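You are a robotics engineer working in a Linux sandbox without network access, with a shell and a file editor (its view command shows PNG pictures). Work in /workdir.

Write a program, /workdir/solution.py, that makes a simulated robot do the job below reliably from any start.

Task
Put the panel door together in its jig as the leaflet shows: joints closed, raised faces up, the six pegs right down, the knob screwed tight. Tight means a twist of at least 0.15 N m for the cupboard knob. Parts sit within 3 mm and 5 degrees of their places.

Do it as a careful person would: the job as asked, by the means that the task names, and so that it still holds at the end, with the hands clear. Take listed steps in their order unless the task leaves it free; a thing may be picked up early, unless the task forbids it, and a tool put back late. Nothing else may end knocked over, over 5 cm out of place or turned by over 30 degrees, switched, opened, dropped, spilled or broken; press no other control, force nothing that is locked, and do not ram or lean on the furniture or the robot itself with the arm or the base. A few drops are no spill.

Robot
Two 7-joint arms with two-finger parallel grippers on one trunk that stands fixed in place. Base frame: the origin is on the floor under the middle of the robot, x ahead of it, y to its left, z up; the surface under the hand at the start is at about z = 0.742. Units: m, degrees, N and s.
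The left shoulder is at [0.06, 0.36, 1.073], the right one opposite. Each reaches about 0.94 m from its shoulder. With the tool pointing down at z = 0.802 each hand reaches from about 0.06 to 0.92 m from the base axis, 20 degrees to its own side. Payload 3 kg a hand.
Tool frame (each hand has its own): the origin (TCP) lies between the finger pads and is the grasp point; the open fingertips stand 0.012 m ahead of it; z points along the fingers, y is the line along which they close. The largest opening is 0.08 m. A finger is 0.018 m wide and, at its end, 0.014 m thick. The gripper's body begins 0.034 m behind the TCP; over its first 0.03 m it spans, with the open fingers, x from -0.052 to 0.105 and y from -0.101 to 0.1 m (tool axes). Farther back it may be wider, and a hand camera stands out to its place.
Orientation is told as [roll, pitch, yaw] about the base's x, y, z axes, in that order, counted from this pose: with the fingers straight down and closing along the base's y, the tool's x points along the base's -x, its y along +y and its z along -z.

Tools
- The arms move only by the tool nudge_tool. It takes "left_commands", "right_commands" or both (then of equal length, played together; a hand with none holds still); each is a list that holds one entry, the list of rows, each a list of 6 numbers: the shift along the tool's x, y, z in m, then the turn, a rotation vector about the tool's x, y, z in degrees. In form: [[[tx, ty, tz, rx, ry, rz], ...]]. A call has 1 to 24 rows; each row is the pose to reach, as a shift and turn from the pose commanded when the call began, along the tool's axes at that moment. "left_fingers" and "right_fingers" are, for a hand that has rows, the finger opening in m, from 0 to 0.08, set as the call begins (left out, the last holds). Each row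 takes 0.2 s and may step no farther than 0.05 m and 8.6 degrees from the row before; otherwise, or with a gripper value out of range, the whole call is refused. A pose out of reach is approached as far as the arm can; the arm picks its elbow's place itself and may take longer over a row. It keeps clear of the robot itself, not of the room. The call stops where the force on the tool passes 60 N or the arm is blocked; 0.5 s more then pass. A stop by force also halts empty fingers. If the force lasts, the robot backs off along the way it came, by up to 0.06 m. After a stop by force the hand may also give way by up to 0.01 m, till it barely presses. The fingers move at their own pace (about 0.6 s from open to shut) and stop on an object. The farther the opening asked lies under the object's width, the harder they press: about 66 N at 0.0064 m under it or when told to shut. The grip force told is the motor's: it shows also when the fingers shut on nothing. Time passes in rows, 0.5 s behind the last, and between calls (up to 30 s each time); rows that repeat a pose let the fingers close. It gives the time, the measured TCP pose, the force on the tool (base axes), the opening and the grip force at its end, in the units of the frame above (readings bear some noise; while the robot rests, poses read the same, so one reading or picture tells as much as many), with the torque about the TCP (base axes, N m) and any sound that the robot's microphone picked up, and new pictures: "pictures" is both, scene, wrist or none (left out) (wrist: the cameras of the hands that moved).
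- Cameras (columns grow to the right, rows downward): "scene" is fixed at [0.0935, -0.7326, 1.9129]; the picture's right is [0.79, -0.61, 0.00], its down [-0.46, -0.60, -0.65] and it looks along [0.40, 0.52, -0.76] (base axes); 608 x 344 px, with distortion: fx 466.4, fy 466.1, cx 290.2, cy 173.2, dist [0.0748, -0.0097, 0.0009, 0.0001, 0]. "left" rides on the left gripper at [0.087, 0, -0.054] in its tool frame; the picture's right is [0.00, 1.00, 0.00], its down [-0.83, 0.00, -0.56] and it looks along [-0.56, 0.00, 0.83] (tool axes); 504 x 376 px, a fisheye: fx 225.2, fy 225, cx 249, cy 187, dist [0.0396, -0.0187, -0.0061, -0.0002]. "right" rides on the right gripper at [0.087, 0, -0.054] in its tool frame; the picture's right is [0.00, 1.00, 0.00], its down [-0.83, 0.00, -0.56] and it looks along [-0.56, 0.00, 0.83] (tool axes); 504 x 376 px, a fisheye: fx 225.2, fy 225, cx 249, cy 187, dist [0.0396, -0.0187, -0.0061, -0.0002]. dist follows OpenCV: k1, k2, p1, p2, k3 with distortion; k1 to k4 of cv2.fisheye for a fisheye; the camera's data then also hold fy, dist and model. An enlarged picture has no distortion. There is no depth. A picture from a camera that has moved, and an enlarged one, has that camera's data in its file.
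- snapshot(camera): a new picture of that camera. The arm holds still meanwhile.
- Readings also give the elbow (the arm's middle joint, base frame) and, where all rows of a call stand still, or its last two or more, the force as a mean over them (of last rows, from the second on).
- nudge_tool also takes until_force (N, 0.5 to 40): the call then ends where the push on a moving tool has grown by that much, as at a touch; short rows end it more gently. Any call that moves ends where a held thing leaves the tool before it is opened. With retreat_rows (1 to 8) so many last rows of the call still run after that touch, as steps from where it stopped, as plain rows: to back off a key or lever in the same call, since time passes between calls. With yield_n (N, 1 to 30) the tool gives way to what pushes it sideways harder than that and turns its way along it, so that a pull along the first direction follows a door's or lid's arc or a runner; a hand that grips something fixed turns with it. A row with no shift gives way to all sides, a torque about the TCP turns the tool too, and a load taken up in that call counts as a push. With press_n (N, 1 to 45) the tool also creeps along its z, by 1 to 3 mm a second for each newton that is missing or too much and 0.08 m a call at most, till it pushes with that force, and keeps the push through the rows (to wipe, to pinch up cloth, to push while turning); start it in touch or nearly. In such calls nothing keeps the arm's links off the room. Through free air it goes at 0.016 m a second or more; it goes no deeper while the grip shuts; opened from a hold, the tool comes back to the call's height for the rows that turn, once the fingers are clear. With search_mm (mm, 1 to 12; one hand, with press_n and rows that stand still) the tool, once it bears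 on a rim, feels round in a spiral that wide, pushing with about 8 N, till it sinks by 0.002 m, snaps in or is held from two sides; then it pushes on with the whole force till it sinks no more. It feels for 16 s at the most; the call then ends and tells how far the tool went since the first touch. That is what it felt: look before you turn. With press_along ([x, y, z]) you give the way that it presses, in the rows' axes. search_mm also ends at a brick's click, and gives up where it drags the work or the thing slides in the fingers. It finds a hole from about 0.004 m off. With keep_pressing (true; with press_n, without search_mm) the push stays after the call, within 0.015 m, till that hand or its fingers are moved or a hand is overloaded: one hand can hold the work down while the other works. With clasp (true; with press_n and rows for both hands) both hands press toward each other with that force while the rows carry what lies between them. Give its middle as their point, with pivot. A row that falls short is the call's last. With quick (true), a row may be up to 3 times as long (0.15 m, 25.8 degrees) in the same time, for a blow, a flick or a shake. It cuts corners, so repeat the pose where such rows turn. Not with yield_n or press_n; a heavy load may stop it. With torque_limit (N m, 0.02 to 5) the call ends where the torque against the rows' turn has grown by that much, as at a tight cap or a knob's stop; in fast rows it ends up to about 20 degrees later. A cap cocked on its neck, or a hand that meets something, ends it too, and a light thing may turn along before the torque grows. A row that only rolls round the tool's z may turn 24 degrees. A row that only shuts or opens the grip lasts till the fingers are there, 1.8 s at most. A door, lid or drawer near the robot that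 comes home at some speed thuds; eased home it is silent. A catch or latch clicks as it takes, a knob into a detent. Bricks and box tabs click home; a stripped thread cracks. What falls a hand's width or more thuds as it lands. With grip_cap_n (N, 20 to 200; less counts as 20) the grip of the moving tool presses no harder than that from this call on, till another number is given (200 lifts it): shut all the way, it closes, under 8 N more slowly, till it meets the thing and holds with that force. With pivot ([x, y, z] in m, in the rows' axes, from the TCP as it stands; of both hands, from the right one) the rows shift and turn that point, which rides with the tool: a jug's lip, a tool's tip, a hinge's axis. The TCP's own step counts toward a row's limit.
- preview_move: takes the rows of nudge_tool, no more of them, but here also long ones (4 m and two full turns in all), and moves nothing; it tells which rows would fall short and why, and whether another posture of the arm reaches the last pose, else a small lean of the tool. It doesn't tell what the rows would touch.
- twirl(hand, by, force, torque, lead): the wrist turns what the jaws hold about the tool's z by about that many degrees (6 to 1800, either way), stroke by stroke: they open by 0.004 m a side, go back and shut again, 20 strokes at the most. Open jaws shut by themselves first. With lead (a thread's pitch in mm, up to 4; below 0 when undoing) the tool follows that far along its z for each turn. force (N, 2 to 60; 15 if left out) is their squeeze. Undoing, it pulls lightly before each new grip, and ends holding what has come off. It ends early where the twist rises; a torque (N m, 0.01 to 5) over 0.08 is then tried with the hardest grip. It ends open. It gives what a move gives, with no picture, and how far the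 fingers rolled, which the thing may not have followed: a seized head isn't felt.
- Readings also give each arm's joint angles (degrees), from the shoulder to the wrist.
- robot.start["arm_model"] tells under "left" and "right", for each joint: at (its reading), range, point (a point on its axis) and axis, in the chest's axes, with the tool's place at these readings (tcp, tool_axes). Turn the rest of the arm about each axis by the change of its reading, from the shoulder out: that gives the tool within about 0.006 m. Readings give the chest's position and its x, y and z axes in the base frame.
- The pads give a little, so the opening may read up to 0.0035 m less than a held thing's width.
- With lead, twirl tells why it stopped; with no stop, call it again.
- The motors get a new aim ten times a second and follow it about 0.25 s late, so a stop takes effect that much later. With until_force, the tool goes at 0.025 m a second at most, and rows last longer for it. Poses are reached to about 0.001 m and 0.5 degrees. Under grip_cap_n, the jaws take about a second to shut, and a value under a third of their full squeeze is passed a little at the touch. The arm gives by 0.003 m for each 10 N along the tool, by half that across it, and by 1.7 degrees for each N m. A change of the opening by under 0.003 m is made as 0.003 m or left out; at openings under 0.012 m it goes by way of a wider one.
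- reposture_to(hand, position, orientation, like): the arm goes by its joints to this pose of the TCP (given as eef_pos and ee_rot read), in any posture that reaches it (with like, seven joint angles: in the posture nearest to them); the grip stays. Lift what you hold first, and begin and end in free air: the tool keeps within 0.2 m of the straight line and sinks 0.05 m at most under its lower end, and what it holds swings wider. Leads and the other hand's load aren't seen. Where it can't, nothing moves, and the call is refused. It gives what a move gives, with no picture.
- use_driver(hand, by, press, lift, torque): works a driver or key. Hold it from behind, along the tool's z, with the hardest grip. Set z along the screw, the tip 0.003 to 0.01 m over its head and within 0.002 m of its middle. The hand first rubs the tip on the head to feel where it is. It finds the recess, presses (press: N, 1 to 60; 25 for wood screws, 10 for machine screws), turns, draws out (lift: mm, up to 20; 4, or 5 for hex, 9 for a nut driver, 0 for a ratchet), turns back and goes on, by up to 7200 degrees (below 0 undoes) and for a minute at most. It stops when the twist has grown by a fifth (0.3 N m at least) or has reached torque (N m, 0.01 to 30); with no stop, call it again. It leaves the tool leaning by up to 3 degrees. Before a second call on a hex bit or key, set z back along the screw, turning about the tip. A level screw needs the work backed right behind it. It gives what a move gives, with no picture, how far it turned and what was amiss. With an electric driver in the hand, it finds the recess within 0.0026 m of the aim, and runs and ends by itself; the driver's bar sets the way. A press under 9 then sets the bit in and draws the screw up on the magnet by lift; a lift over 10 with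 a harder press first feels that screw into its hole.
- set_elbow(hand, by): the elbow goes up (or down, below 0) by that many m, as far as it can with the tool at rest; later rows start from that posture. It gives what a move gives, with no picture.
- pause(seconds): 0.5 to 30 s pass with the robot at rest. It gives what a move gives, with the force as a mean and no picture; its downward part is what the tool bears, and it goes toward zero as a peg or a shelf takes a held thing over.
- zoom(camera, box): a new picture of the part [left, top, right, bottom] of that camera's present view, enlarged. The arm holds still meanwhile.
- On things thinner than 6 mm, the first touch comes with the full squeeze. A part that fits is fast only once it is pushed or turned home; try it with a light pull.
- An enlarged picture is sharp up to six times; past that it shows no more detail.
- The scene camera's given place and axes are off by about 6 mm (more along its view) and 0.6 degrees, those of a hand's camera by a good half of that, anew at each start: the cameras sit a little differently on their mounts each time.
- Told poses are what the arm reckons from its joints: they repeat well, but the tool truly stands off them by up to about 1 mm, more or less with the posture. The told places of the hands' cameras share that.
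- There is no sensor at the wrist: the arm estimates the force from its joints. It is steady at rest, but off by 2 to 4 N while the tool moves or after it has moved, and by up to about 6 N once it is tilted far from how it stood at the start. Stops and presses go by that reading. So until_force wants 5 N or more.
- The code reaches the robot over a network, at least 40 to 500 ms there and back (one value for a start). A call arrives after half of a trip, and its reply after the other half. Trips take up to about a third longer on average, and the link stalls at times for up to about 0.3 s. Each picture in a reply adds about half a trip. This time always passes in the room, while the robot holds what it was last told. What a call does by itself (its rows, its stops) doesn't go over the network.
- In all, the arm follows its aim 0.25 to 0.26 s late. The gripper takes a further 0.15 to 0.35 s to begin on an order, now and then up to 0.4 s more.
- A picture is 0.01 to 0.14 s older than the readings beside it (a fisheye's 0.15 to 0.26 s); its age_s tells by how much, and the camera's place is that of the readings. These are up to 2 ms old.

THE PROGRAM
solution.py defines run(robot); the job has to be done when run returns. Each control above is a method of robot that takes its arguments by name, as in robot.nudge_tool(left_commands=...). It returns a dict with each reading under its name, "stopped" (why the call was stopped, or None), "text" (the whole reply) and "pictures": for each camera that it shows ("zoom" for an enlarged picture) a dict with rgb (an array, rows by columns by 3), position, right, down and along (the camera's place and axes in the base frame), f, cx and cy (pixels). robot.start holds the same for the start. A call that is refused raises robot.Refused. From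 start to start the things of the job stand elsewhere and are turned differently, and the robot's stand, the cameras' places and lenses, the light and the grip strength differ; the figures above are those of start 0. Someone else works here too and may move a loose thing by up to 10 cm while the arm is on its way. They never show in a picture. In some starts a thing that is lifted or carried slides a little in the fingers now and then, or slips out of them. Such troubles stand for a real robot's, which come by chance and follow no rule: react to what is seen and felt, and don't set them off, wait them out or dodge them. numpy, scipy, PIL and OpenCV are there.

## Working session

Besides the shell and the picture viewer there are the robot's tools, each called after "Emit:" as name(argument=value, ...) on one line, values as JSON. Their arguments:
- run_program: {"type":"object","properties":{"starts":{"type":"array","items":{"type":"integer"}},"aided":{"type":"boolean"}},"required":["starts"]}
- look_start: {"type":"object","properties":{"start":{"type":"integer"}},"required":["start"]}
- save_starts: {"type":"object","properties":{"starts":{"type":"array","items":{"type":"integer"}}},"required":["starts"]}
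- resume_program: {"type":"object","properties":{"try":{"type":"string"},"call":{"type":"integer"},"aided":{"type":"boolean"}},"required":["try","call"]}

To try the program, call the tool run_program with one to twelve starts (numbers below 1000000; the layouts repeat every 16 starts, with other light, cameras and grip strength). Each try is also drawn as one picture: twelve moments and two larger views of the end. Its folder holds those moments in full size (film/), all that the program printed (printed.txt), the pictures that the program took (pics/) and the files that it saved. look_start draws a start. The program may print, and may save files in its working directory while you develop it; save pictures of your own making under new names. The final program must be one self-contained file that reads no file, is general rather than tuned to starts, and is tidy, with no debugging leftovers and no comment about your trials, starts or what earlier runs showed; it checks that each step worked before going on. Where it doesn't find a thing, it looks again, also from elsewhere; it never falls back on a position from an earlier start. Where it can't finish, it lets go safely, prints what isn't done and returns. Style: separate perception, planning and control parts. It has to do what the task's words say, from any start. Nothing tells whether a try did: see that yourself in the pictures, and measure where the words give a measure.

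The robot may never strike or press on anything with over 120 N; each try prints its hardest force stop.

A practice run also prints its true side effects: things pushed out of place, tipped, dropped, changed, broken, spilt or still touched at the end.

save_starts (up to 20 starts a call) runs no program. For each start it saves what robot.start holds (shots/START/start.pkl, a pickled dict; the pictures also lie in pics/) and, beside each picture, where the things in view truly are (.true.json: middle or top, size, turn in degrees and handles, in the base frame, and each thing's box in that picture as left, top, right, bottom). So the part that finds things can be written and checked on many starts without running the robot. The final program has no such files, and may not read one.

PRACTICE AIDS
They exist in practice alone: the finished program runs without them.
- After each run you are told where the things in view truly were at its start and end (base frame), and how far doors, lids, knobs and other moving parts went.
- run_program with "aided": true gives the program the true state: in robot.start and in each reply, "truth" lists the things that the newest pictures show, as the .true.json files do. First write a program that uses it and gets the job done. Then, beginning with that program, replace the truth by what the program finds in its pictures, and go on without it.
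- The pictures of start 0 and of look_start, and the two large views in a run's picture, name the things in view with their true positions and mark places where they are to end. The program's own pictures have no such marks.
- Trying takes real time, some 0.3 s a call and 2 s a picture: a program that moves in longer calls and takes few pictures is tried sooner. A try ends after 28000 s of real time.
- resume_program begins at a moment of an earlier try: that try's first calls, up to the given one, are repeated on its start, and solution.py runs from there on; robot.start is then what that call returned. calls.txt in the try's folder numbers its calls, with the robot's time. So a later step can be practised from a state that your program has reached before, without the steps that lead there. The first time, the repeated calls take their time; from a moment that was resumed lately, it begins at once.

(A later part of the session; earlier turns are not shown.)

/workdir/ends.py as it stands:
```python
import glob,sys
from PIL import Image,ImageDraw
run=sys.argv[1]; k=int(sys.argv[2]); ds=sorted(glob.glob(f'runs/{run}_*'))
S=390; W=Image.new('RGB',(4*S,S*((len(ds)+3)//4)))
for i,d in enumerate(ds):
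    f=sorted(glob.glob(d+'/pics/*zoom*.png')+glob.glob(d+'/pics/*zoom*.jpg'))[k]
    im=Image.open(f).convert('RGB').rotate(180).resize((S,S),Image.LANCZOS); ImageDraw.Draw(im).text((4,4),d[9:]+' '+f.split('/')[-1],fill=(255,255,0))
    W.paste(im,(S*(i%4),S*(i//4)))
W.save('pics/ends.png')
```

Emit:
run_program(starts=[188,189,190,191,192,193,194,195,196,197,198,199])

```text
start 188: the program ran to its end; ended at 1134 s after 628 calls; force stops 0; side effects: none; picture: runs/051_start188/film.png
truly, at the start (base frame, m): knob stile middle [0.505, -0.002, 0.768], turned -95.0 degrees; end rail middle [0.705, 0.536, 0.76], turned -80.0 degrees; lock rail middle [0.617, 0.389, 0.763], turned -93.0 degrees; end rail middle [0.598, 0.297, 0.763], turned -80.0 degrees; short raised panel middle [0.772, -0.151, 0.762], turned -82.0 degrees; short raised panel middle [0.65, -0.126, 0.762], turned 122.0 degrees; short muntin middle [0.667, 0.15, 0.763], turned -151.0 degrees; long raised panel middle [0.771, -0.371, 0.759], turned -170.0 degrees; long raised panel middle [0.719, -0.248, 0.762], turned 0.0 degrees; long muntin middle [0.67, -0.008, 0.763], turned 7.0 degrees; drawbore peg middle [0.751, 0.428, 0.775], turned -93.0 degrees; drawbore peg middle [0.749, 0.386, 0.775], turned -93.0 degrees; drawbore peg middle [0.72, 0.266, 0.773], turned 102.0 degrees; drawbore peg middle [0.79, 0.451, 0.773], turned -164.0 degrees; drawbore peg middle [0.791, 0.384, 0.775], turned -93.0 degrees; drawbore peg middle [0.789, 0.342, 0.775], turned -93.0 degrees
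truly, at the end (base frame, m): knob stile middle [0.634, 0.089, 0.768], turned -93.0 degrees; end rail middle [0.703, -0.045, 0.763], turned 87.0 degrees; lock rail middle [0.71, 0.105, 0.763], turned -93.0 degrees; end rail middle [0.715, 0.215, 0.763], turned -93.0 degrees; short raised panel middle [0.678, 0.163, 0.762], turned -92.0 degrees; short raised panel middle [0.749, 0.16, 0.762], turned 87.0 degrees; short muntin middle [0.714, 0.161, 0.763], turned -93.0 degrees; long raised panel middle [0.671, 0.029, 0.762], turned -93.0 degrees; long raised panel middle [0.742, 0.026, 0.762], turned 88.0 degrees; long muntin middle [0.706, 0.028, 0.763], turned 87.0 degrees; drawbore peg middle [0.636, 0.108, 0.773], turned -104.0 degrees; drawbore peg middle [0.629, -0.041, 0.773], turned -104.0 degrees; drawbore peg middle [0.784, 0.102, 0.773], turned 96.0 degrees; drawbore peg middle [0.641, 0.218, 0.773], turned -171.0 degrees; drawbore peg middle [0.789, 0.212, 0.773], turned -99.0 degrees; drawbore peg middle [0.777, -0.048, 0.773], turned -102.0 degrees
Setback: the end rail was not where it had been.
The door is together.

start 189: the program ran to its end; ended at 1188 s after 607 calls; force stops 0; side effects: none; picture: runs/051_start189/film.png
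truly, at the start (base frame, m): knob stile middle [0.478, 0.061, 0.774], turned -93.0 degrees; end rail middle [0.773, 0.518, 0.765], turned -89.0 degrees; lock rail middle [0.589, 0.395, 0.769], turned 180.0 degrees; end rail middle [0.665, -0.028, 0.769], turned 11.0 degrees; short raised panel middle [0.713, -0.179, 0.768], turned -93.0 degrees; short raised panel middle [0.623, -0.174, 0.768], turned -93.0 degrees; short muntin middle [0.549, 0.031, 0.769], turned 66.0 degrees; long raised panel middle [0.757, -0.316, 0.768], turned 130.0 degrees; long raised panel middle [0.607, -0.358, 0.768], turned 69.0 degrees; long muntin middle [0.502, -0.316, 0.769], turned 78.0 degrees; drawbore peg middle [0.719, 0.395, 0.781], turned -93.0 degrees; drawbore peg middle [0.717, 0.353, 0.781], turned -93.0 degrees; drawbore peg middle [0.734, 0.275, 0.779], turned -69.0 degrees; drawbore peg middle [0.766, 0.438, 0.779], turned 38.0 degrees; drawbore peg middle [0.759, 0.35, 0.781], turned -93.0 degrees; drawbore peg middle [0.757, 0.309, 0.781], turned -93.0 degrees
truly, at the end (base frame, m): knob stile middle [0.599, 0.054, 0.774], turned -93.0 degrees; end rail middle [0.682, 0.18, 0.769], turned -93.0 degrees; lock rail middle [0.676, 0.07, 0.769], turned -93.0 degrees; end rail middle [0.669, -0.079, 0.769], turned 87.0 degrees; short raised panel middle [0.643, 0.129, 0.768], turned -92.0 degrees; short raised panel middle [0.715, 0.126, 0.768], turned -93.0 degrees; short muntin middle [0.679, 0.127, 0.769], turned 87.0 degrees; long raised panel middle [0.637, -0.005, 0.768], turned 88.0 degrees; long raised panel middle [0.708, -0.008, 0.768], turned 87.0 degrees; long muntin middle [0.673, -0.007, 0.769], turned 87.0 degrees; drawbore peg middle [0.602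, 0.074, 0.779], turned -102.0 degrees; drawbore peg middle [0.594, -0.076, 0.779], turned -104.0 degrees; drawbore peg middle [0.742, -0.082, 0.779], turned -82.0 degrees; drawbore peg middle [0.608, 0.184, 0.78], turned 31.0 degrees; drawbore peg middle [0.755, 0.177, 0.779], turned -104.0 degrees; drawbore peg middle [0.75, 0.067, 0.779], turned -94.0 degrees
Setback: the long panel did not go home.
Setback: the long panel did not go home.
The door is together.

start 190: the program ran to its end; ended at 1200 s after 572 calls; force stops 0; side effects: none; picture: runs/051_start190/film.png
truly, at the start (base frame, m): knob stile middle [0.398, 0.117, 0.773], turned -97.0 degrees; end rail middle [0.468, 0.397, 0.768], turned 4.0 degrees; lock rail middle [0.572, 0.534, 0.768], turned -91.0 degrees; end rail middle [0.558, 0.236, 0.768], turned -91.0 degrees; short raised panel middle [0.617, -0.138, 0.767], turned -97.0 degrees; short raised panel middle [0.544, -0.015, 0.767], turned -61.0 degrees; short muntin middle [0.499, -0.136, 0.768], turned 106.0 degrees; long raised panel middle [0.602, -0.271, 0.767], turned -97.0 degrees; long raised panel middle [0.512, -0.261, 0.767], turned -97.0 degrees; long muntin middle [0.374, -0.169, 0.768], turned -109.0 degrees; drawbore peg middle [0.628, 0.447, 0.778], turned 61.0 degrees; drawbore peg middle [0.656, 0.392, 0.78], turned -97.0 degrees; drawbore peg middle [0.612, 0.341, 0.778], turned 71.0 degrees; drawbore peg middle [0.717, 0.499, 0.778], turned -78.0 degrees; drawbore peg middle [0.698, 0.387, 0.78], turned -97.0 degrees; drawbore peg middle [0.693, 0.346, 0.78], turned -97.0 degrees
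truly, at the end (base frame, m): knob stile middle [0.519, 0.103, 0.773], turned -97.0 degrees; end rail middle [0.58, -0.034, 0.768], turned 83.0 degrees; lock rail middle [0.597, 0.115, 0.768], turned -97.0 degrees; end rail middle [0.61, 0.224, 0.768], turned -97.0 degrees; short raised panel middle [0.639, 0.167, 0.767], turned -97.0 degrees; short raised panel middle [0.568, 0.176, 0.767], turned -97.0 degrees; short muntin middle [0.604, 0.171, 0.768], turned 83.0 degrees; long raised panel middle [0.553, 0.043, 0.767], turned -97.0 degrees; long raised panel middle [0.624, 0.034, 0.767], turned -97.0 degrees; long muntin middle [0.589, 0.038, 0.768], turned -97.0 degrees; drawbore peg middle [0.523, 0.123, 0.778], turned 50.0 degrees; drawbore peg middle [0.506, -0.026, 0.778], turned -108.0 degrees; drawbore peg middle [0.653, -0.043, 0.778], turned 50.0 degrees; drawbore peg middle [0.536, 0.233, 0.778], turned -85.0 degrees; drawbore peg middle [0.683, 0.215, 0.778], turned -104.0 degrees; drawbore peg middle [0.671, 0.106, 0.778], turned -104.0 degrees
Setback: the fingers did not close on the short panel.
The door is together.

start 191: the program ran to its end; ended at 1244 s after 583 calls; force stops 0; side effects: none; picture: runs/051_start191/film.png
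truly, at the start (base frame, m): knob stile middle [0.498, 0.094, 0.765], turned -86.0 degrees; end rail middle [0.559, 0.179, 0.76], turned -4.0 degrees; lock rail middle [0.479, 0.513, 0.76], turned 162.0 degrees; end rail middle [0.633, 0.348, 0.76], turned -8.0 degrees; short raised panel middle [0.761, -0.115, 0.759], turned -86.0 degrees; short raised panel middle [0.666, -0.092, 0.759], turned -33.0 degrees; short muntin middle [0.518, -0.185, 0.76], turned -177.0 degrees; long raised panel middle [0.841, -0.267, 0.759], turned 127.0 degrees; long raised panel middle [0.681, -0.256, 0.759], turned -86.0 degrees; long muntin middle [0.606, -0.296, 0.76], turned -87.0 degrees; drawbore peg middle [0.696, 0.454, 0.772], turned -86.0 degrees; drawbore peg middle [0.699, 0.412, 0.772], turned -86.0 degrees; drawbore peg middle [0.712, 0.334, 0.77], turned 127.0 degrees; drawbore peg middle [0.746, 0.538, 0.77], turned -135.0 degrees; drawbore peg middle [0.835, 0.427, 0.743], turned 105.0 degrees; drawbore peg middle [0.744, 0.374, 0.772], turned -86.0 degrees
truly, at the end (base frame, m): knob stile middle [0.619, 0.102, 0.765], turned -86.0 degrees; end rail middle [0.686, 0.237, 0.76], turned -86.0 degrees; lock rail middle [0.694, 0.128, 0.76], turned 94.0 degrees; end rail middle [0.704, -0.022, 0.76], turned 94.0 degrees; short raised panel middle [0.654, 0.181, 0.759], turned -86.0 degrees; short raised panel middle [0.725, 0.187, 0.759], turned 94.0 degrees; short muntin middle [0.69, 0.184, 0.76], turned -86.0 degrees; long raised panel middle [0.663, 0.048, 0.759], turned 95.0 degrees; long raised panel middle [0.735, 0.053, 0.759], turned -86.0 degrees; long muntin middle [0.699, 0.05, 0.76], turned -86.0 degrees; drawbore peg middle [0.63, -0.028,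 0.77], turned -75.0 degrees; drawbore peg middle [0.759, 0.243, 0.77], turned -75.0 degrees; drawbore peg middle [0.778, -0.016, 0.77], turned 128.0 degrees; drawbore peg middle [0.62, 0.122, 0.77], turned -119.0 degrees; drawbore peg middle [0.612, 0.232, 0.77], turned 151.0 degrees; drawbore peg middle [0.767, 0.133, 0.77], turned -77.0 degrees
The door is together.

start 192: the program ran to its end; ended at 1837 s after 909 calls; force stops 0; side effects: none; picture: runs/051_start192/film.png
truly, at the start (base frame, m): knob stile middle [0.475, 0.079, 0.769], turned -91.0 degrees; end rail middle [0.653, 0.515, 0.764], turned 83.0 degrees; lock rail middle [0.577, 0.168, 0.764], turned -38.0 degrees; end rail middle [0.54, 0.334, 0.764], turned -116.0 degrees; short raised panel middle [0.718, -0.153, 0.763], turned -91.0 degrees; short raised panel middle [0.59, -0.12, 0.763], turned -47.0 degrees; short muntin middle [0.491, -0.264, 0.764], turned 150.0 degrees; long raised panel middle [0.753, -0.291, 0.763], turned 25.0 degrees; long raised panel middle [0.626, -0.285, 0.763], turned -91.0 degrees; long muntin middle [0.599, -0.021, 0.764], turned 167.0 degrees; drawbore peg middle [0.705, 0.421, 0.776], turned -91.0 degrees; drawbore peg middle [0.704, 0.379, 0.776], turned -91.0 degrees; drawbore peg middle [0.703, 0.302, 0.774], turned -112.0 degrees; drawbore peg middle [0.772, 0.495, 0.774], turned 20.0 degrees; drawbore peg middle [0.746, 0.378, 0.776], turned -91.0 degrees; drawbore peg middle [0.77, 0.32, 0.774], turned 125.0 degrees
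truly, at the end (base frame, m): knob stile middle [0.597, 0.078, 0.769], turned -91.0 degrees; end rail middle [0.671, -0.053, 0.764], turned 89.0 degrees; lock rail middle [0.673, 0.097, 0.764], turned -91.0 degrees; end rail middle [0.675, 0.207, 0.764], turned -91.0 degrees; short raised panel middle [0.638, 0.155, 0.763], turned -91.0 degrees; short raised panel middle [0.709, 0.153, 0.763], turned 89.0 degrees; short muntin middle [0.674, 0.154, 0.764], turned 89.0 degrees; long raised panel middle [0.636, 0.021, 0.763], turned 89.0 degrees; long raised panel middle [0.708, 0.019, 0.763], turned -91.0 degrees; long muntin middle [0.672, 0.02, 0.764], turned 89.0 degrees; drawbore peg middle [0.596, -0.051, 0.774], turned -102.0 degrees; drawbore peg middle [0.749, 0.205, 0.774], turned -125.0 degrees; drawbore peg middle [0.744, -0.055, 0.774], turned -115.0 degrees; drawbore peg middle [0.599, 0.099, 0.774], turned 10.0 degrees; drawbore peg middle [0.747, 0.095, 0.774], turned -94.0 degrees; drawbore peg middle [0.601, 0.208, 0.774], turned 100.0 degrees
Setback: the end rail slipped out of the fingers.
Setback: the peg slipped out of the fingers.
Setback: the peg was not where it had been.
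Setback: the peg was not where it had been.
The door is together.

start 193: the program ran to its end; ended at 1182 s after 587 calls; force stops 0; side effects: none; picture: runs/051_start193/film.png
truly, at the start (base frame, m): knob stile middle [0.535, 0.133, 0.76], turned -91.0 degrees; end rail middle [0.596, 0.512, 0.755], turned 36.0 degrees; lock rail middle [0.685, 0.191, 0.755], turned -23.0 degrees; end rail middle [0.63, 0.36, 0.755], turned 89.0 degrees; short raised panel middle [0.778, -0.099, 0.754], turned -91.0 degrees; short raised panel middle [0.688, -0.097, 0.754], turned -91.0 degrees; short muntin middle [0.567, -0.224, 0.755], turned 146.0 degrees; long raised panel middle [0.835, -0.241, 0.754], turned 139.0 degrees; long raised panel middle [0.686, -0.231, 0.754], turned -91.0 degrees; long muntin middle [0.668, 0.024, 0.755], turned 17.0 degrees; drawbore peg middle [0.764, 0.474, 0.767], turned -91.0 degrees; drawbore peg middle [0.764, 0.432, 0.767], turned -91.0 degrees; drawbore peg middle [0.715, 0.406, 0.765], turned -20.0 degrees; drawbore peg middle [0.806, 0.474, 0.767], turned -91.0 degrees; drawbore peg middle [0.806, 0.432, 0.767], turned -91.0 degrees; drawbore peg middle [0.805, 0.39, 0.767], turned -91.0 degrees
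truly, at the end (base frame, m): knob stile middle [0.657, 0.132, 0.76], turned -91.0 degrees; end rail middle [0.73, 0.001, 0.755], turned 89.0 degrees; lock rail middle [0.733, 0.151, 0.755], turned -91.0 degrees; end rail middle [0.735, 0.261, 0.755], turned -91.0 degrees; short raised panel middle [0.697, 0.209, 0.754], turned -91.0 degrees; short raised panel middle [0.768, 0.207, 0.754], turned -91.0 degrees; short muntin middle [0.733, 0.208, 0.755], turned 89.0 degrees; long raised panel middle [0.695, 0.075, 0.754], turned 89.0 degrees; long raised panel middle [0.766, 0.074, 0.754], turned -91.0 degrees; long muntin middle [0.731, 0.074, 0.755], turned 89.0 degrees; drawbore peg middle [0.659, 0.152, 0.765], turned -80.0 degrees; drawbore peg middle [0.656, 0.002, 0.765], turned -79.0 degrees; drawbore peg middle [0.806, 0.149, 0.765], turned -12.0 degrees; drawbore peg middle [0.66, 0.262, 0.765], turned -102.0 degrees; drawbore peg middle [0.808, 0.259, 0.765], turned -102.0 degrees; drawbore peg middle [0.804, -0.001, 0.765], turned -57.0 degrees
The door is together.

start 194: the program ran to its end; ended at 998 s after 573 calls; force stops 0; side effects: none; picture: runs/051_start194/film.png
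truly, at the start (base frame, m): knob stile middle [0.523, 0.207, 0.77], turned -83.0 degrees; end rail middle [0.527, 0.659, 0.763], turned 58.0 degrees; lock rail middle [0.539, 0.504, 0.765], turned -90.0 degrees; end rail middle [0.635, 0.396, 0.765], turned 105.0 degrees; short raised panel middle [0.795, 0.01, 0.764], turned -83.0 degrees; short raised panel middle [0.69, 0.109, 0.764], turned 116.0 degrees; short muntin middle [0.647, 0.271, 0.765], turned -113.0 degrees; long raised panel middle [0.861, -0.08, 0.764], turned 21.0 degrees; long raised panel middle [0.721, -0.134, 0.764], turned -83.0 degrees; long muntin middle [0.694, -0.037, 0.765], turned -166.0 degrees; drawbore peg middle [0.705, 0.576, 0.777], turned -83.0 degrees; drawbore peg middle [0.71, 0.534, 0.777], turned -83.0 degrees; drawbore peg middle [0.74, 0.46, 0.775], turned -107.0 degrees; drawbore peg middle [0.737, 0.668, 0.775], turned 130.0 degrees; drawbore peg middle [0.752, 0.539, 0.777], turned -83.0 degrees; drawbore peg middle [0.757, 0.498, 0.777], turned -83.0 degrees
truly, at the end (base frame, m): knob stile middle [0.644, 0.221, 0.77], turned -83.0 degrees; end rail middle [0.735, 0.102, 0.765], turned 97.0 degrees; lock rail middle [0.717, 0.25, 0.765], turned -83.0 degrees; end rail middle [0.704, 0.36, 0.765], turned -83.0 degrees; short raised panel middle [0.746, 0.312, 0.764], turned -84.0 degrees; short raised panel middle [0.675, 0.303, 0.764], turned 96.0 degrees; short muntin middle [0.71, 0.307, 0.765], turned -84.0 degrees; long raised panel middle [0.691, 0.17, 0.764], turned 96.0 degrees; long raised panel middle [0.761, 0.179, 0.764], turned -84.0 degrees; long muntin middle [0.726, 0.174, 0.765], turned -84.0 degrees; drawbore peg middle [0.643, 0.241,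 0.775], turned -72.0 degrees; drawbore peg middle [0.661, 0.092, 0.775], turned -72.0 degrees; drawbore peg middle [0.808, 0.11, 0.775], turned -95.0 degrees; drawbore peg middle [0.63, 0.35, 0.775], turned 130.0 degrees; drawbore peg middle [0.777, 0.368, 0.775], turned -72.0 degrees; drawbore peg middle [0.79, 0.259, 0.775], turned -76.0 degrees
The door is together.

start 195: the program ran to its end; ended at 1112 s after 607 calls; force stops 0; side effects: none; picture: runs/051_start195/film.png
truly, at the start (base frame, m): knob stile middle [0.564, 0.082, 0.766], turned -91.0 degrees; end rail middle [0.663, 0.407, 0.761], turned 67.0 degrees; lock rail middle [0.618, 0.292, 0.761], turned -85.0 degrees; end rail middle [0.736, 0.109, 0.761], turned 150.0 degrees; short raised panel middle [0.806, -0.151, 0.76], turned -91.0 degrees; short raised panel middle [0.665, -0.161, 0.76], turned 148.0 degrees; short muntin middle [0.75, -0.045, 0.761], turned 177.0 degrees; long raised panel middle [0.859, -0.351, 0.76], turned 130.0 degrees; long raised panel middle [0.714, -0.283, 0.76], turned -91.0 degrees; long muntin middle [0.572, -0.212, 0.761], turned -79.0 degrees; drawbore peg middle [0.769, 0.427, 0.771], turned 11.0 degrees; drawbore peg middle [0.794, 0.38, 0.773], turned -91.0 degrees; drawbore peg middle [0.793, 0.338, 0.773], turned -91.0 degrees; drawbore peg middle [0.816, 0.468, 0.771], turned -35.0 degrees; drawbore peg middle [0.871, 0.364, 0.771], turned 102.0 degrees; drawbore peg middle [0.835, 0.337, 0.773], turned -91.0 degrees
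truly, at the end (base frame, m): knob stile middle [0.686, 0.079, 0.766], turned -91.0 degrees; end rail middle [0.759, -0.053, 0.761], turned 89.0 degrees; lock rail middle [0.762, 0.097, 0.761], turned -91.0 degrees; end rail middle [0.764, 0.207, 0.761], turned -91.0 degrees; short raised panel middle [0.727, 0.155, 0.76], turned -91.0 degrees; short raised panel middle [0.799, 0.153, 0.76], turned 89.0 degrees; short muntin middle [0.763, 0.154, 0.761], turned -91.0 degrees; long raised panel middle [0.724, 0.021, 0.76], turned 89.0 degrees; long raised panel middle [0.797, 0.02, 0.76], turned -91.0 degrees; long muntin middle [0.761, 0.02, 0.761], turned -91.0 degrees; drawbore peg middle [0.688, 0.098, 0.771], turned 10.0 degrees; drawbore peg middle [0.685, -0.051, 0.771], turned -102.0 degrees; drawbore peg middle [0.836, 0.096, 0.771], turned -93.0 degrees; drawbore peg middle [0.69, 0.209, 0.771], turned -35.0 degrees; drawbore peg middle [0.838, 0.206, 0.771], turned 98.0 degrees; drawbore peg middle [0.832, -0.054, 0.771], turned -148.0 degrees
Setback: the end rail was not where it had been.
The door is together.

start 196: the program ran to its end; ended at 1056 s after 594 calls; force stops 0; side effects: none; picture: runs/051_start196/film.png
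truly, at the start (base frame, m): knob stile middle [0.405, 0.166, 0.768], turned -84.0 degrees; end rail middle [0.522, 0.603, 0.763], turned 76.0 degrees; lock rail middle [0.458, 0.402, 0.763], turned 98.0 degrees; end rail middle [0.53, 0.262, 0.763], turned 167.0 degrees; short raised panel middle [0.676, -0.034, 0.762], turned -84.0 degrees; short raised panel middle [0.609, -0.119, 0.762], turned -90.0 degrees; short muntin middle [0.491, 0.083, 0.763], turned 34.0 degrees; long raised panel middle [0.691, -0.167, 0.762], turned -84.0 degrees; long raised panel middle [0.605, -0.27, 0.76], turned -68.0 degrees; long muntin middle [0.445, -0.174, 0.763], turned -74.0 degrees; drawbore peg middle [0.59, 0.533, 0.775], turned -84.0 degrees; drawbore peg middle [0.594, 0.492, 0.775], turned -84.0 degrees; drawbore peg middle [0.595, 0.332, 0.773], turned 69.0 degrees; drawbore peg middle [0.631, 0.538, 0.775], turned -84.0 degrees; drawbore peg middle [0.636, 0.496, 0.775], turned -84.0 degrees; drawbore peg middle [0.65, 0.382, 0.773], turned -87.0 degrees
truly, at the end (base frame, m): knob stile middle [0.526, 0.18, 0.768], turned -84.0 degrees; end rail middle [0.616, 0.059, 0.763], turned 96.0 degrees; lock rail middle [0.599, 0.208, 0.763], turned 96.0 degrees; end rail middle [0.587, 0.317, 0.763], turned -84.0 degrees; short raised panel middle [0.629, 0.268, 0.762], turned -84.0 degrees; short raised panel middle [0.557, 0.26, 0.762], turned -83.0 degrees; short muntin middle [0.593, 0.264, 0.763], turned -83.0 degrees; long raised panel middle [0.643, 0.135, 0.762], turned -84.0 degrees; long raised panel middle [0.572, 0.127, 0.762], turned -84.0 degrees; long muntin middle [0.608, 0.131, 0.763], turned -84.0 degrees; drawbore peg middle [0.525, 0.2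, 0.773], turned -72.0 degrees; drawbore peg middle [0.542, 0.051, 0.773], turned -72.0 degrees; drawbore peg middle [0.673, 0.215, 0.773], turned 81.0 degrees; drawbore peg middle [0.513, 0.309, 0.773], turned -73.0 degrees; drawbore peg middle [0.66, 0.325, 0.773], turned -77.0 degrees; drawbore peg middle [0.689, 0.066, 0.773], turned -72.0 degrees
Setback: the end rail was not where it had been.
The door is together.

start 197: the program ran to its end; ended at 1105 s after 588 calls; force stops 0; side effects: none; picture: runs/051_start197/film.png
truly, at the start (base frame, m): knob stile middle [0.463, 0.037, 0.764], turned -91.0 degrees; end rail middle [0.567, 0.45, 0.759], turned 86.0 degrees; lock rail middle [0.558, 0.336, 0.759], turned -91.0 degrees; end rail middle [0.542, 0.251, 0.759], turned -78.0 degrees; short raised panel middle [0.707, -0.193, 0.758], turned -91.0 degrees; short raised panel middle [0.607, -0.147, 0.758], turned 12.0 degrees; short muntin middle [0.616, 0.041, 0.759], turned -152.0 degrees; long raised panel middle [0.706, -0.327, 0.758], turned -91.0 degrees; long raised panel middle [0.633, -0.348, 0.758], turned -90.0 degrees; long muntin middle [0.501, -0.363, 0.759], turned 54.0 degrees; drawbore peg middle [0.657, 0.407, 0.769], turned 62.0 degrees; drawbore peg middle [0.69, 0.338, 0.771], turned -91.0 degrees; drawbore peg middle [0.687, 0.247, 0.769], turned -94.0 degrees; drawbore peg middle [0.72, 0.44, 0.769], turned -69.0 degrees; drawbore peg middle [0.732, 0.337, 0.771], turned -91.0 degrees; drawbore peg middle [0.731, 0.295, 0.771], turned -91.0 degrees
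truly, at the end (base frame, m): knob stile middle [0.584, 0.036, 0.764], turned -91.0 degrees; end rail middle [0.659, -0.095, 0.759], turned 89.0 degrees; lock rail middle [0.66, 0.055, 0.759], turned -91.0 degrees; end rail middle [0.662, 0.165, 0.759], turned -91.0 degrees; short raised panel middle [0.626, 0.112, 0.758], turned -90.0 degrees; short raised panel middle [0.697, 0.111, 0.758], turned 89.0 degrees; short muntin middle [0.662, 0.111, 0.759], turned 89.0 degrees; long raised panel middle [0.624, -0.022, 0.758], turned -91.0 degrees; long raised panel middle [0.695, -0.023, 0.758], turned -91.0 degrees; long muntin middle [0.66, -0.023, 0.759], turned 89.0 degrees; drawbore peg middle [0.586, 0.056, 0.769], turned 56.0 degrees; drawbore peg middle [0.584, -0.094, 0.769], turned -102.0 degrees; drawbore peg middle [0.732, -0.096, 0.769], turned -102.0 degrees; drawbore peg middle [0.587, 0.166, 0.769], turned -80.0 degrees; drawbore peg middle [0.735, 0.164, 0.769], turned -100.0 degrees; drawbore peg middle [0.734, 0.054, 0.769], turned -91.0 degrees
The door is together.

start 198: the program ran to its end; ended at 1313 s after 625 calls; force stops 0; side effects: none; picture: runs/051_start198/film.png
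truly, at the start (base frame, m): knob stile middle [0.385, 0.073, 0.758], turned 95.0 degrees; end rail middle [0.478, 0.559, 0.753], turned -83.0 degrees; lock rail middle [0.476, 0.483, 0.753], turned 88.0 degrees; end rail middle [0.429, 0.366, 0.753], turned -91.0 degrees; short raised panel middle [0.643, -0.092, 0.752], turned -87.0 degrees; short raised panel middle [0.542, -0.099, 0.752], turned -114.0 degrees; short muntin middle [0.521, 0.039, 0.753], turned 80.0 degrees; long raised panel middle [0.698, -0.212, 0.752], turned 23.0 degrees; long raised panel middle [0.543, -0.279, 0.752], turned -107.0 degrees; long muntin middle [0.424, -0.238, 0.753], turned -87.0 degrees; drawbore peg middle [0.593, 0.479, 0.765], turned -87.0 degrees; drawbore peg middle [0.595, 0.437, 0.765], turned -87.0 degrees; drawbore peg middle [0.578, 0.372, 0.763], turned -91.0 degrees; drawbore peg middle [0.614, 0.581, 0.751], turned -99.0 degrees; drawbore peg middle [0.637, 0.439, 0.765], turned -87.0 degrees; drawbore peg middle [0.639, 0.397, 0.765], turned -87.0 degrees
truly, at the end (base frame, m): knob stile middle [0.507, 0.13, 0.758], turned -87.0 degrees; end rail middle [0.589, 0.004, 0.753], turned 93.0 degrees; lock rail middle [0.582, 0.154, 0.753], turned 93.0 degrees; end rail middle [0.577, 0.263, 0.753], turned -87.0 degrees; short raised panel middle [0.544, 0.209, 0.752], turned -88.0 degrees; short raised panel middle [0.615, 0.212, 0.752], turned -87.0 degrees; short muntin middle [0.58, 0.211, 0.753], turned 92.0 degrees; long raised panel middle [0.549, 0.075, 0.752], turned 92.0 degrees; long raised panel middle [0.621, 0.078, 0.752], turned -87.0 degrees; long muntin middle [0.586, 0.077, 0.753], turned -87.0 degrees; drawbore peg middle [0.508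, 0.15, 0.763], turned -76.0 degrees; drawbore peg middle [0.514, 0.0, 0.763], turned -76.0 degrees; drawbore peg middle [0.662, 0.007, 0.763], turned -99.0 degrees; drawbore peg middle [0.502, 0.26, 0.763], turned -98.0 degrees; drawbore peg middle [0.65, 0.266, 0.763], turned -77.0 degrees; drawbore peg middle [0.656, 0.157, 0.763], turned -80.0 degrees
Setback: the fingers did not close on the lock rail.
Setback: the short panel was not where it had been.
The door is together.

start 199: the program ran to its end; ended at 1149 s after 610 calls; force stops 0; side effects: none; picture: runs/051_start199/film.png
truly, at the start (base frame, m): knob stile middle [0.513, -0.029, 0.76], turned -76.0 degrees; end rail middle [0.748, 0.428, 0.755], turned 60.0 degrees; lock rail middle [0.56, 0.307, 0.755], turned -91.0 degrees; end rail middle [0.559, 0.235, 0.755], turned 89.0 degrees; short raised panel middle [0.708, -0.223, 0.754], turned -91.0 degrees; short raised panel middle [0.618, -0.222, 0.754], turned -91.0 degrees; short muntin middle [0.648, 0.031, 0.755], turned -100.0 degrees; long raised panel middle [0.761, -0.364, 0.754], turned -78.0 degrees; long raised panel middle [0.629, -0.4, 0.754], turned 91.0 degrees; long muntin middle [0.479, -0.407, 0.755], turned -33.0 degrees; drawbore peg middle [0.692, 0.35, 0.767], turned -91.0 degrees; drawbore peg middle [0.692, 0.308, 0.767], turned -91.0 degrees; drawbore peg middle [0.646, 0.168, 0.765], turned 123.0 degrees; drawbore peg middle [0.734, 0.349, 0.767], turned -91.0 degrees; drawbore peg middle [0.734, 0.307, 0.767], turned -91.0 degrees; drawbore peg middle [0.756, 0.225, 0.765], turned -12.0 degrees
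truly, at the end (base frame, m): knob stile middle [0.586, 0.006, 0.76], turned -91.0 degrees; end rail middle [0.66, -0.125, 0.755], turned 89.0 degrees; lock rail middle [0.662, 0.025, 0.755], turned -91.0 degrees; end rail middle [0.663, 0.135, 0.755], turned -91.0 degrees; short raised panel middle [0.626, 0.082, 0.754], turned -90.0 degrees; short raised panel middle [0.697, 0.082, 0.754], turned -90.0 degrees; short muntin middle [0.662, 0.081, 0.755], turned -90.0 degrees; long raised panel middle [0.625, -0.052, 0.754], turned -91.0 degrees; long raised panel middle [0.696, -0.052, 0.754], turned 89.0 degrees; long muntin middle [0.661, -0.052, 0.755], turned -91.0 degrees; drawbore peg middle [0.588, 0.025, 0.765], turned -80.0 degrees; drawbore peg middle [0.586, -0.125, 0.765], turned -102.0 degrees; drawbore peg middle [0.735, 0.024, 0.765], turned 123.0 degrees; drawbore peg middle [0.589, 0.135, 0.765], turned -79.0 degrees; drawbore peg middle [0.737, 0.134, 0.765], turned -102.0 degrees; drawbore peg middle [0.733, -0.126, 0.765], turned -34.0 degrees
Setback: the lock rail was not where it had been.
The door is together.
```

```bash
cd /workdir && cmp solution.py final_050.py && cmp solution.py runs/051_start199/solution.py && cmp solution.py runs/050_start176/solution.py && echo identical; python ends.py 051 -1; grep -h Setback runs/05[01]_*/printed.txt | sed -E 's/(short|long|end|lock|knob) //' | sort | uniq -c; grep -l slipped runs/05[01]_*/printed.txt; head -20 solution.py; grep -n "print(" solution.py
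```

```text
identical
      1 Setback: the fingers did not close on the muntin.
      1 Setback: the fingers did not close on the panel.
      1 Setback: the fingers did not close on the rail.
      1 Setback: the fingers met something behind the panel.
      1 Setback: the fingers met something beside the panel.
      1 Setback: the muntin slipped out of the fingers.
      2 Setback: the panel did not go home.
      1 Setback: the panel slipped out of the fingers.
      1 Setback: the panel was not where it had been.
      1 Setback: the peg slipped out of the fingers.
      2 Setback: the peg was not where it had been.
      2 Setback: the rail slipped out of the fingers.
      5 Setback: the rail was not where it had been.
      2 Setback: the stile did not go home.
runs/050_start182/printed.txt
runs/050_start184/printed.txt
runs/051_start192/printed.txt
"""Assembles a four-panel door in its jig with a two-armed robot.

The file has five parts: geometry and the model of the kit, perception, planning,
control, and the job itself. Lengths are metres, except in the tables of the kit's and the
hand's sizes, which are millimetres.
"""
import itertools
from collections import Counter, namedtuple

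import cv2
import numpy as np
from scipy.spatial.transform import Rotation

# ======================================================================================
# Geometry
# ======================================================================================

MM = 0.001
DEG = np.pi / 180
UP = np.array([0.0, 0.0, 1.0])
642:def footprint(shape, edgewise):
673:            length, width, tip, tip_width = footprint(shape, edgewise)
2368:            print(f"Setback: {setback}.")
2397:        print("The door is together.")
2400:        print(f"Stopped because {reason}. Parts not fitted:", ", ".join(f"{n} x {name}" for name, n in left.items()) or "none")
2405:        print(f"The hands may not be clear: {reason}.")
```

View /workdir/pics/ends.png

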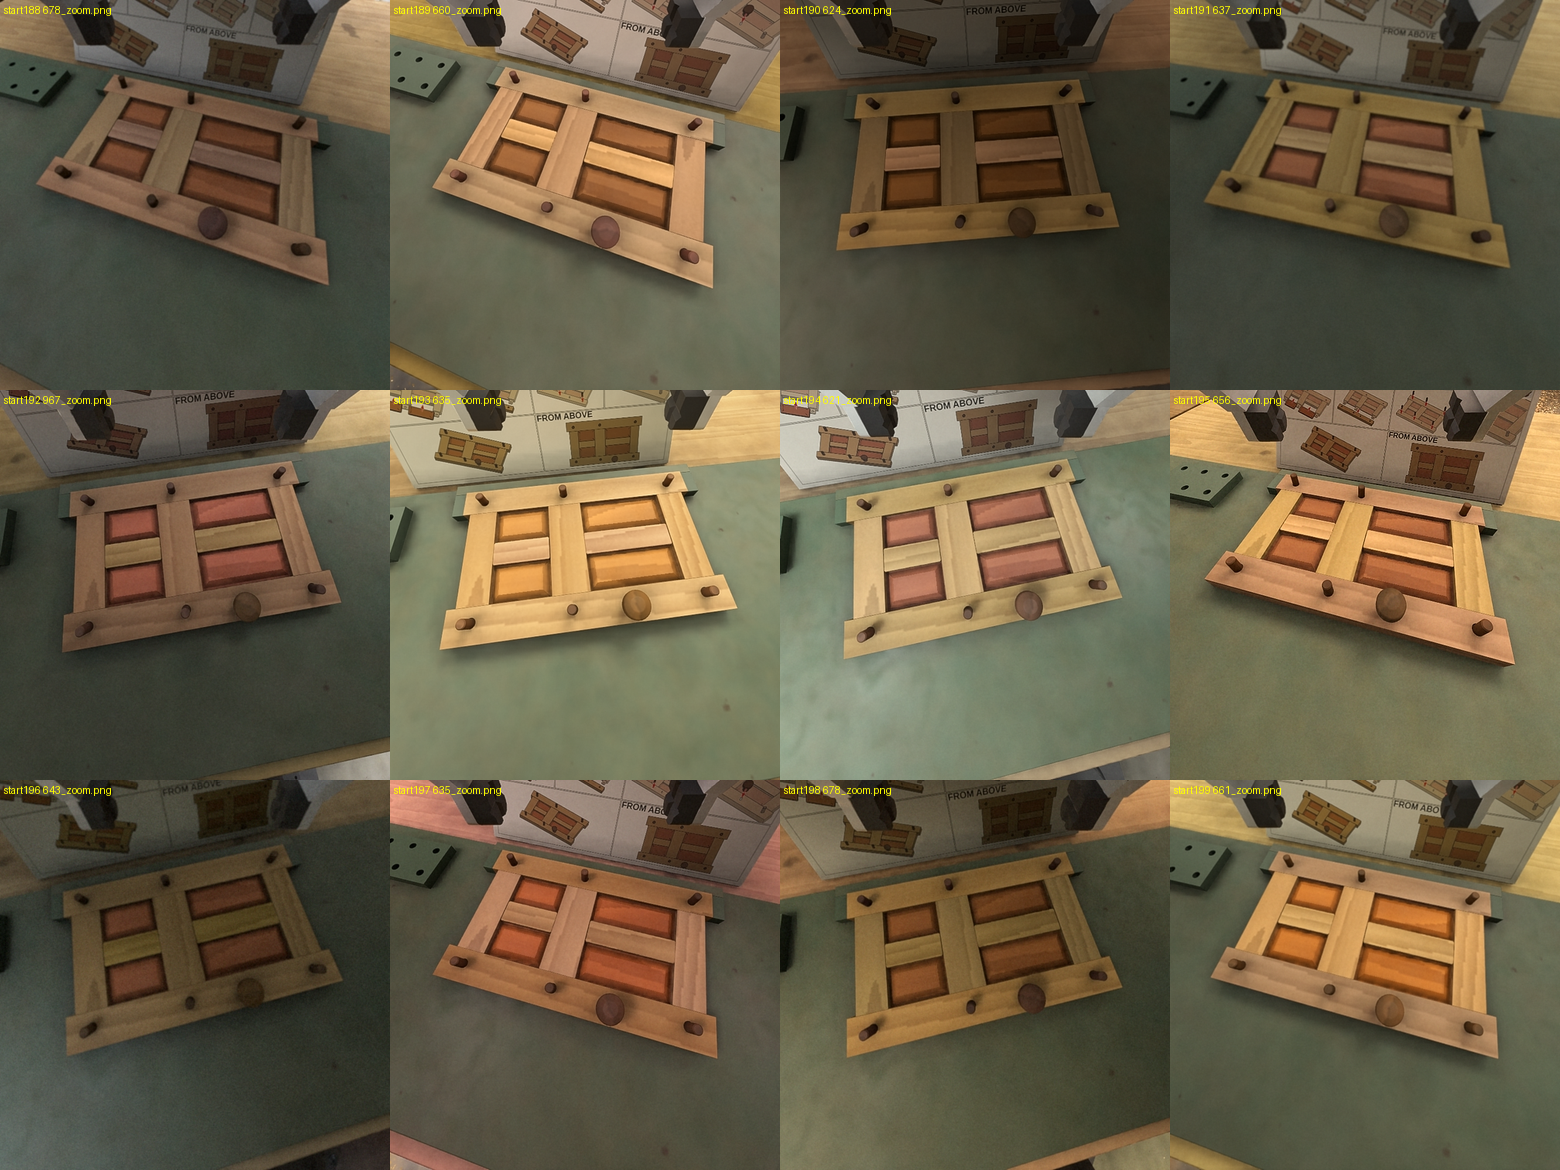

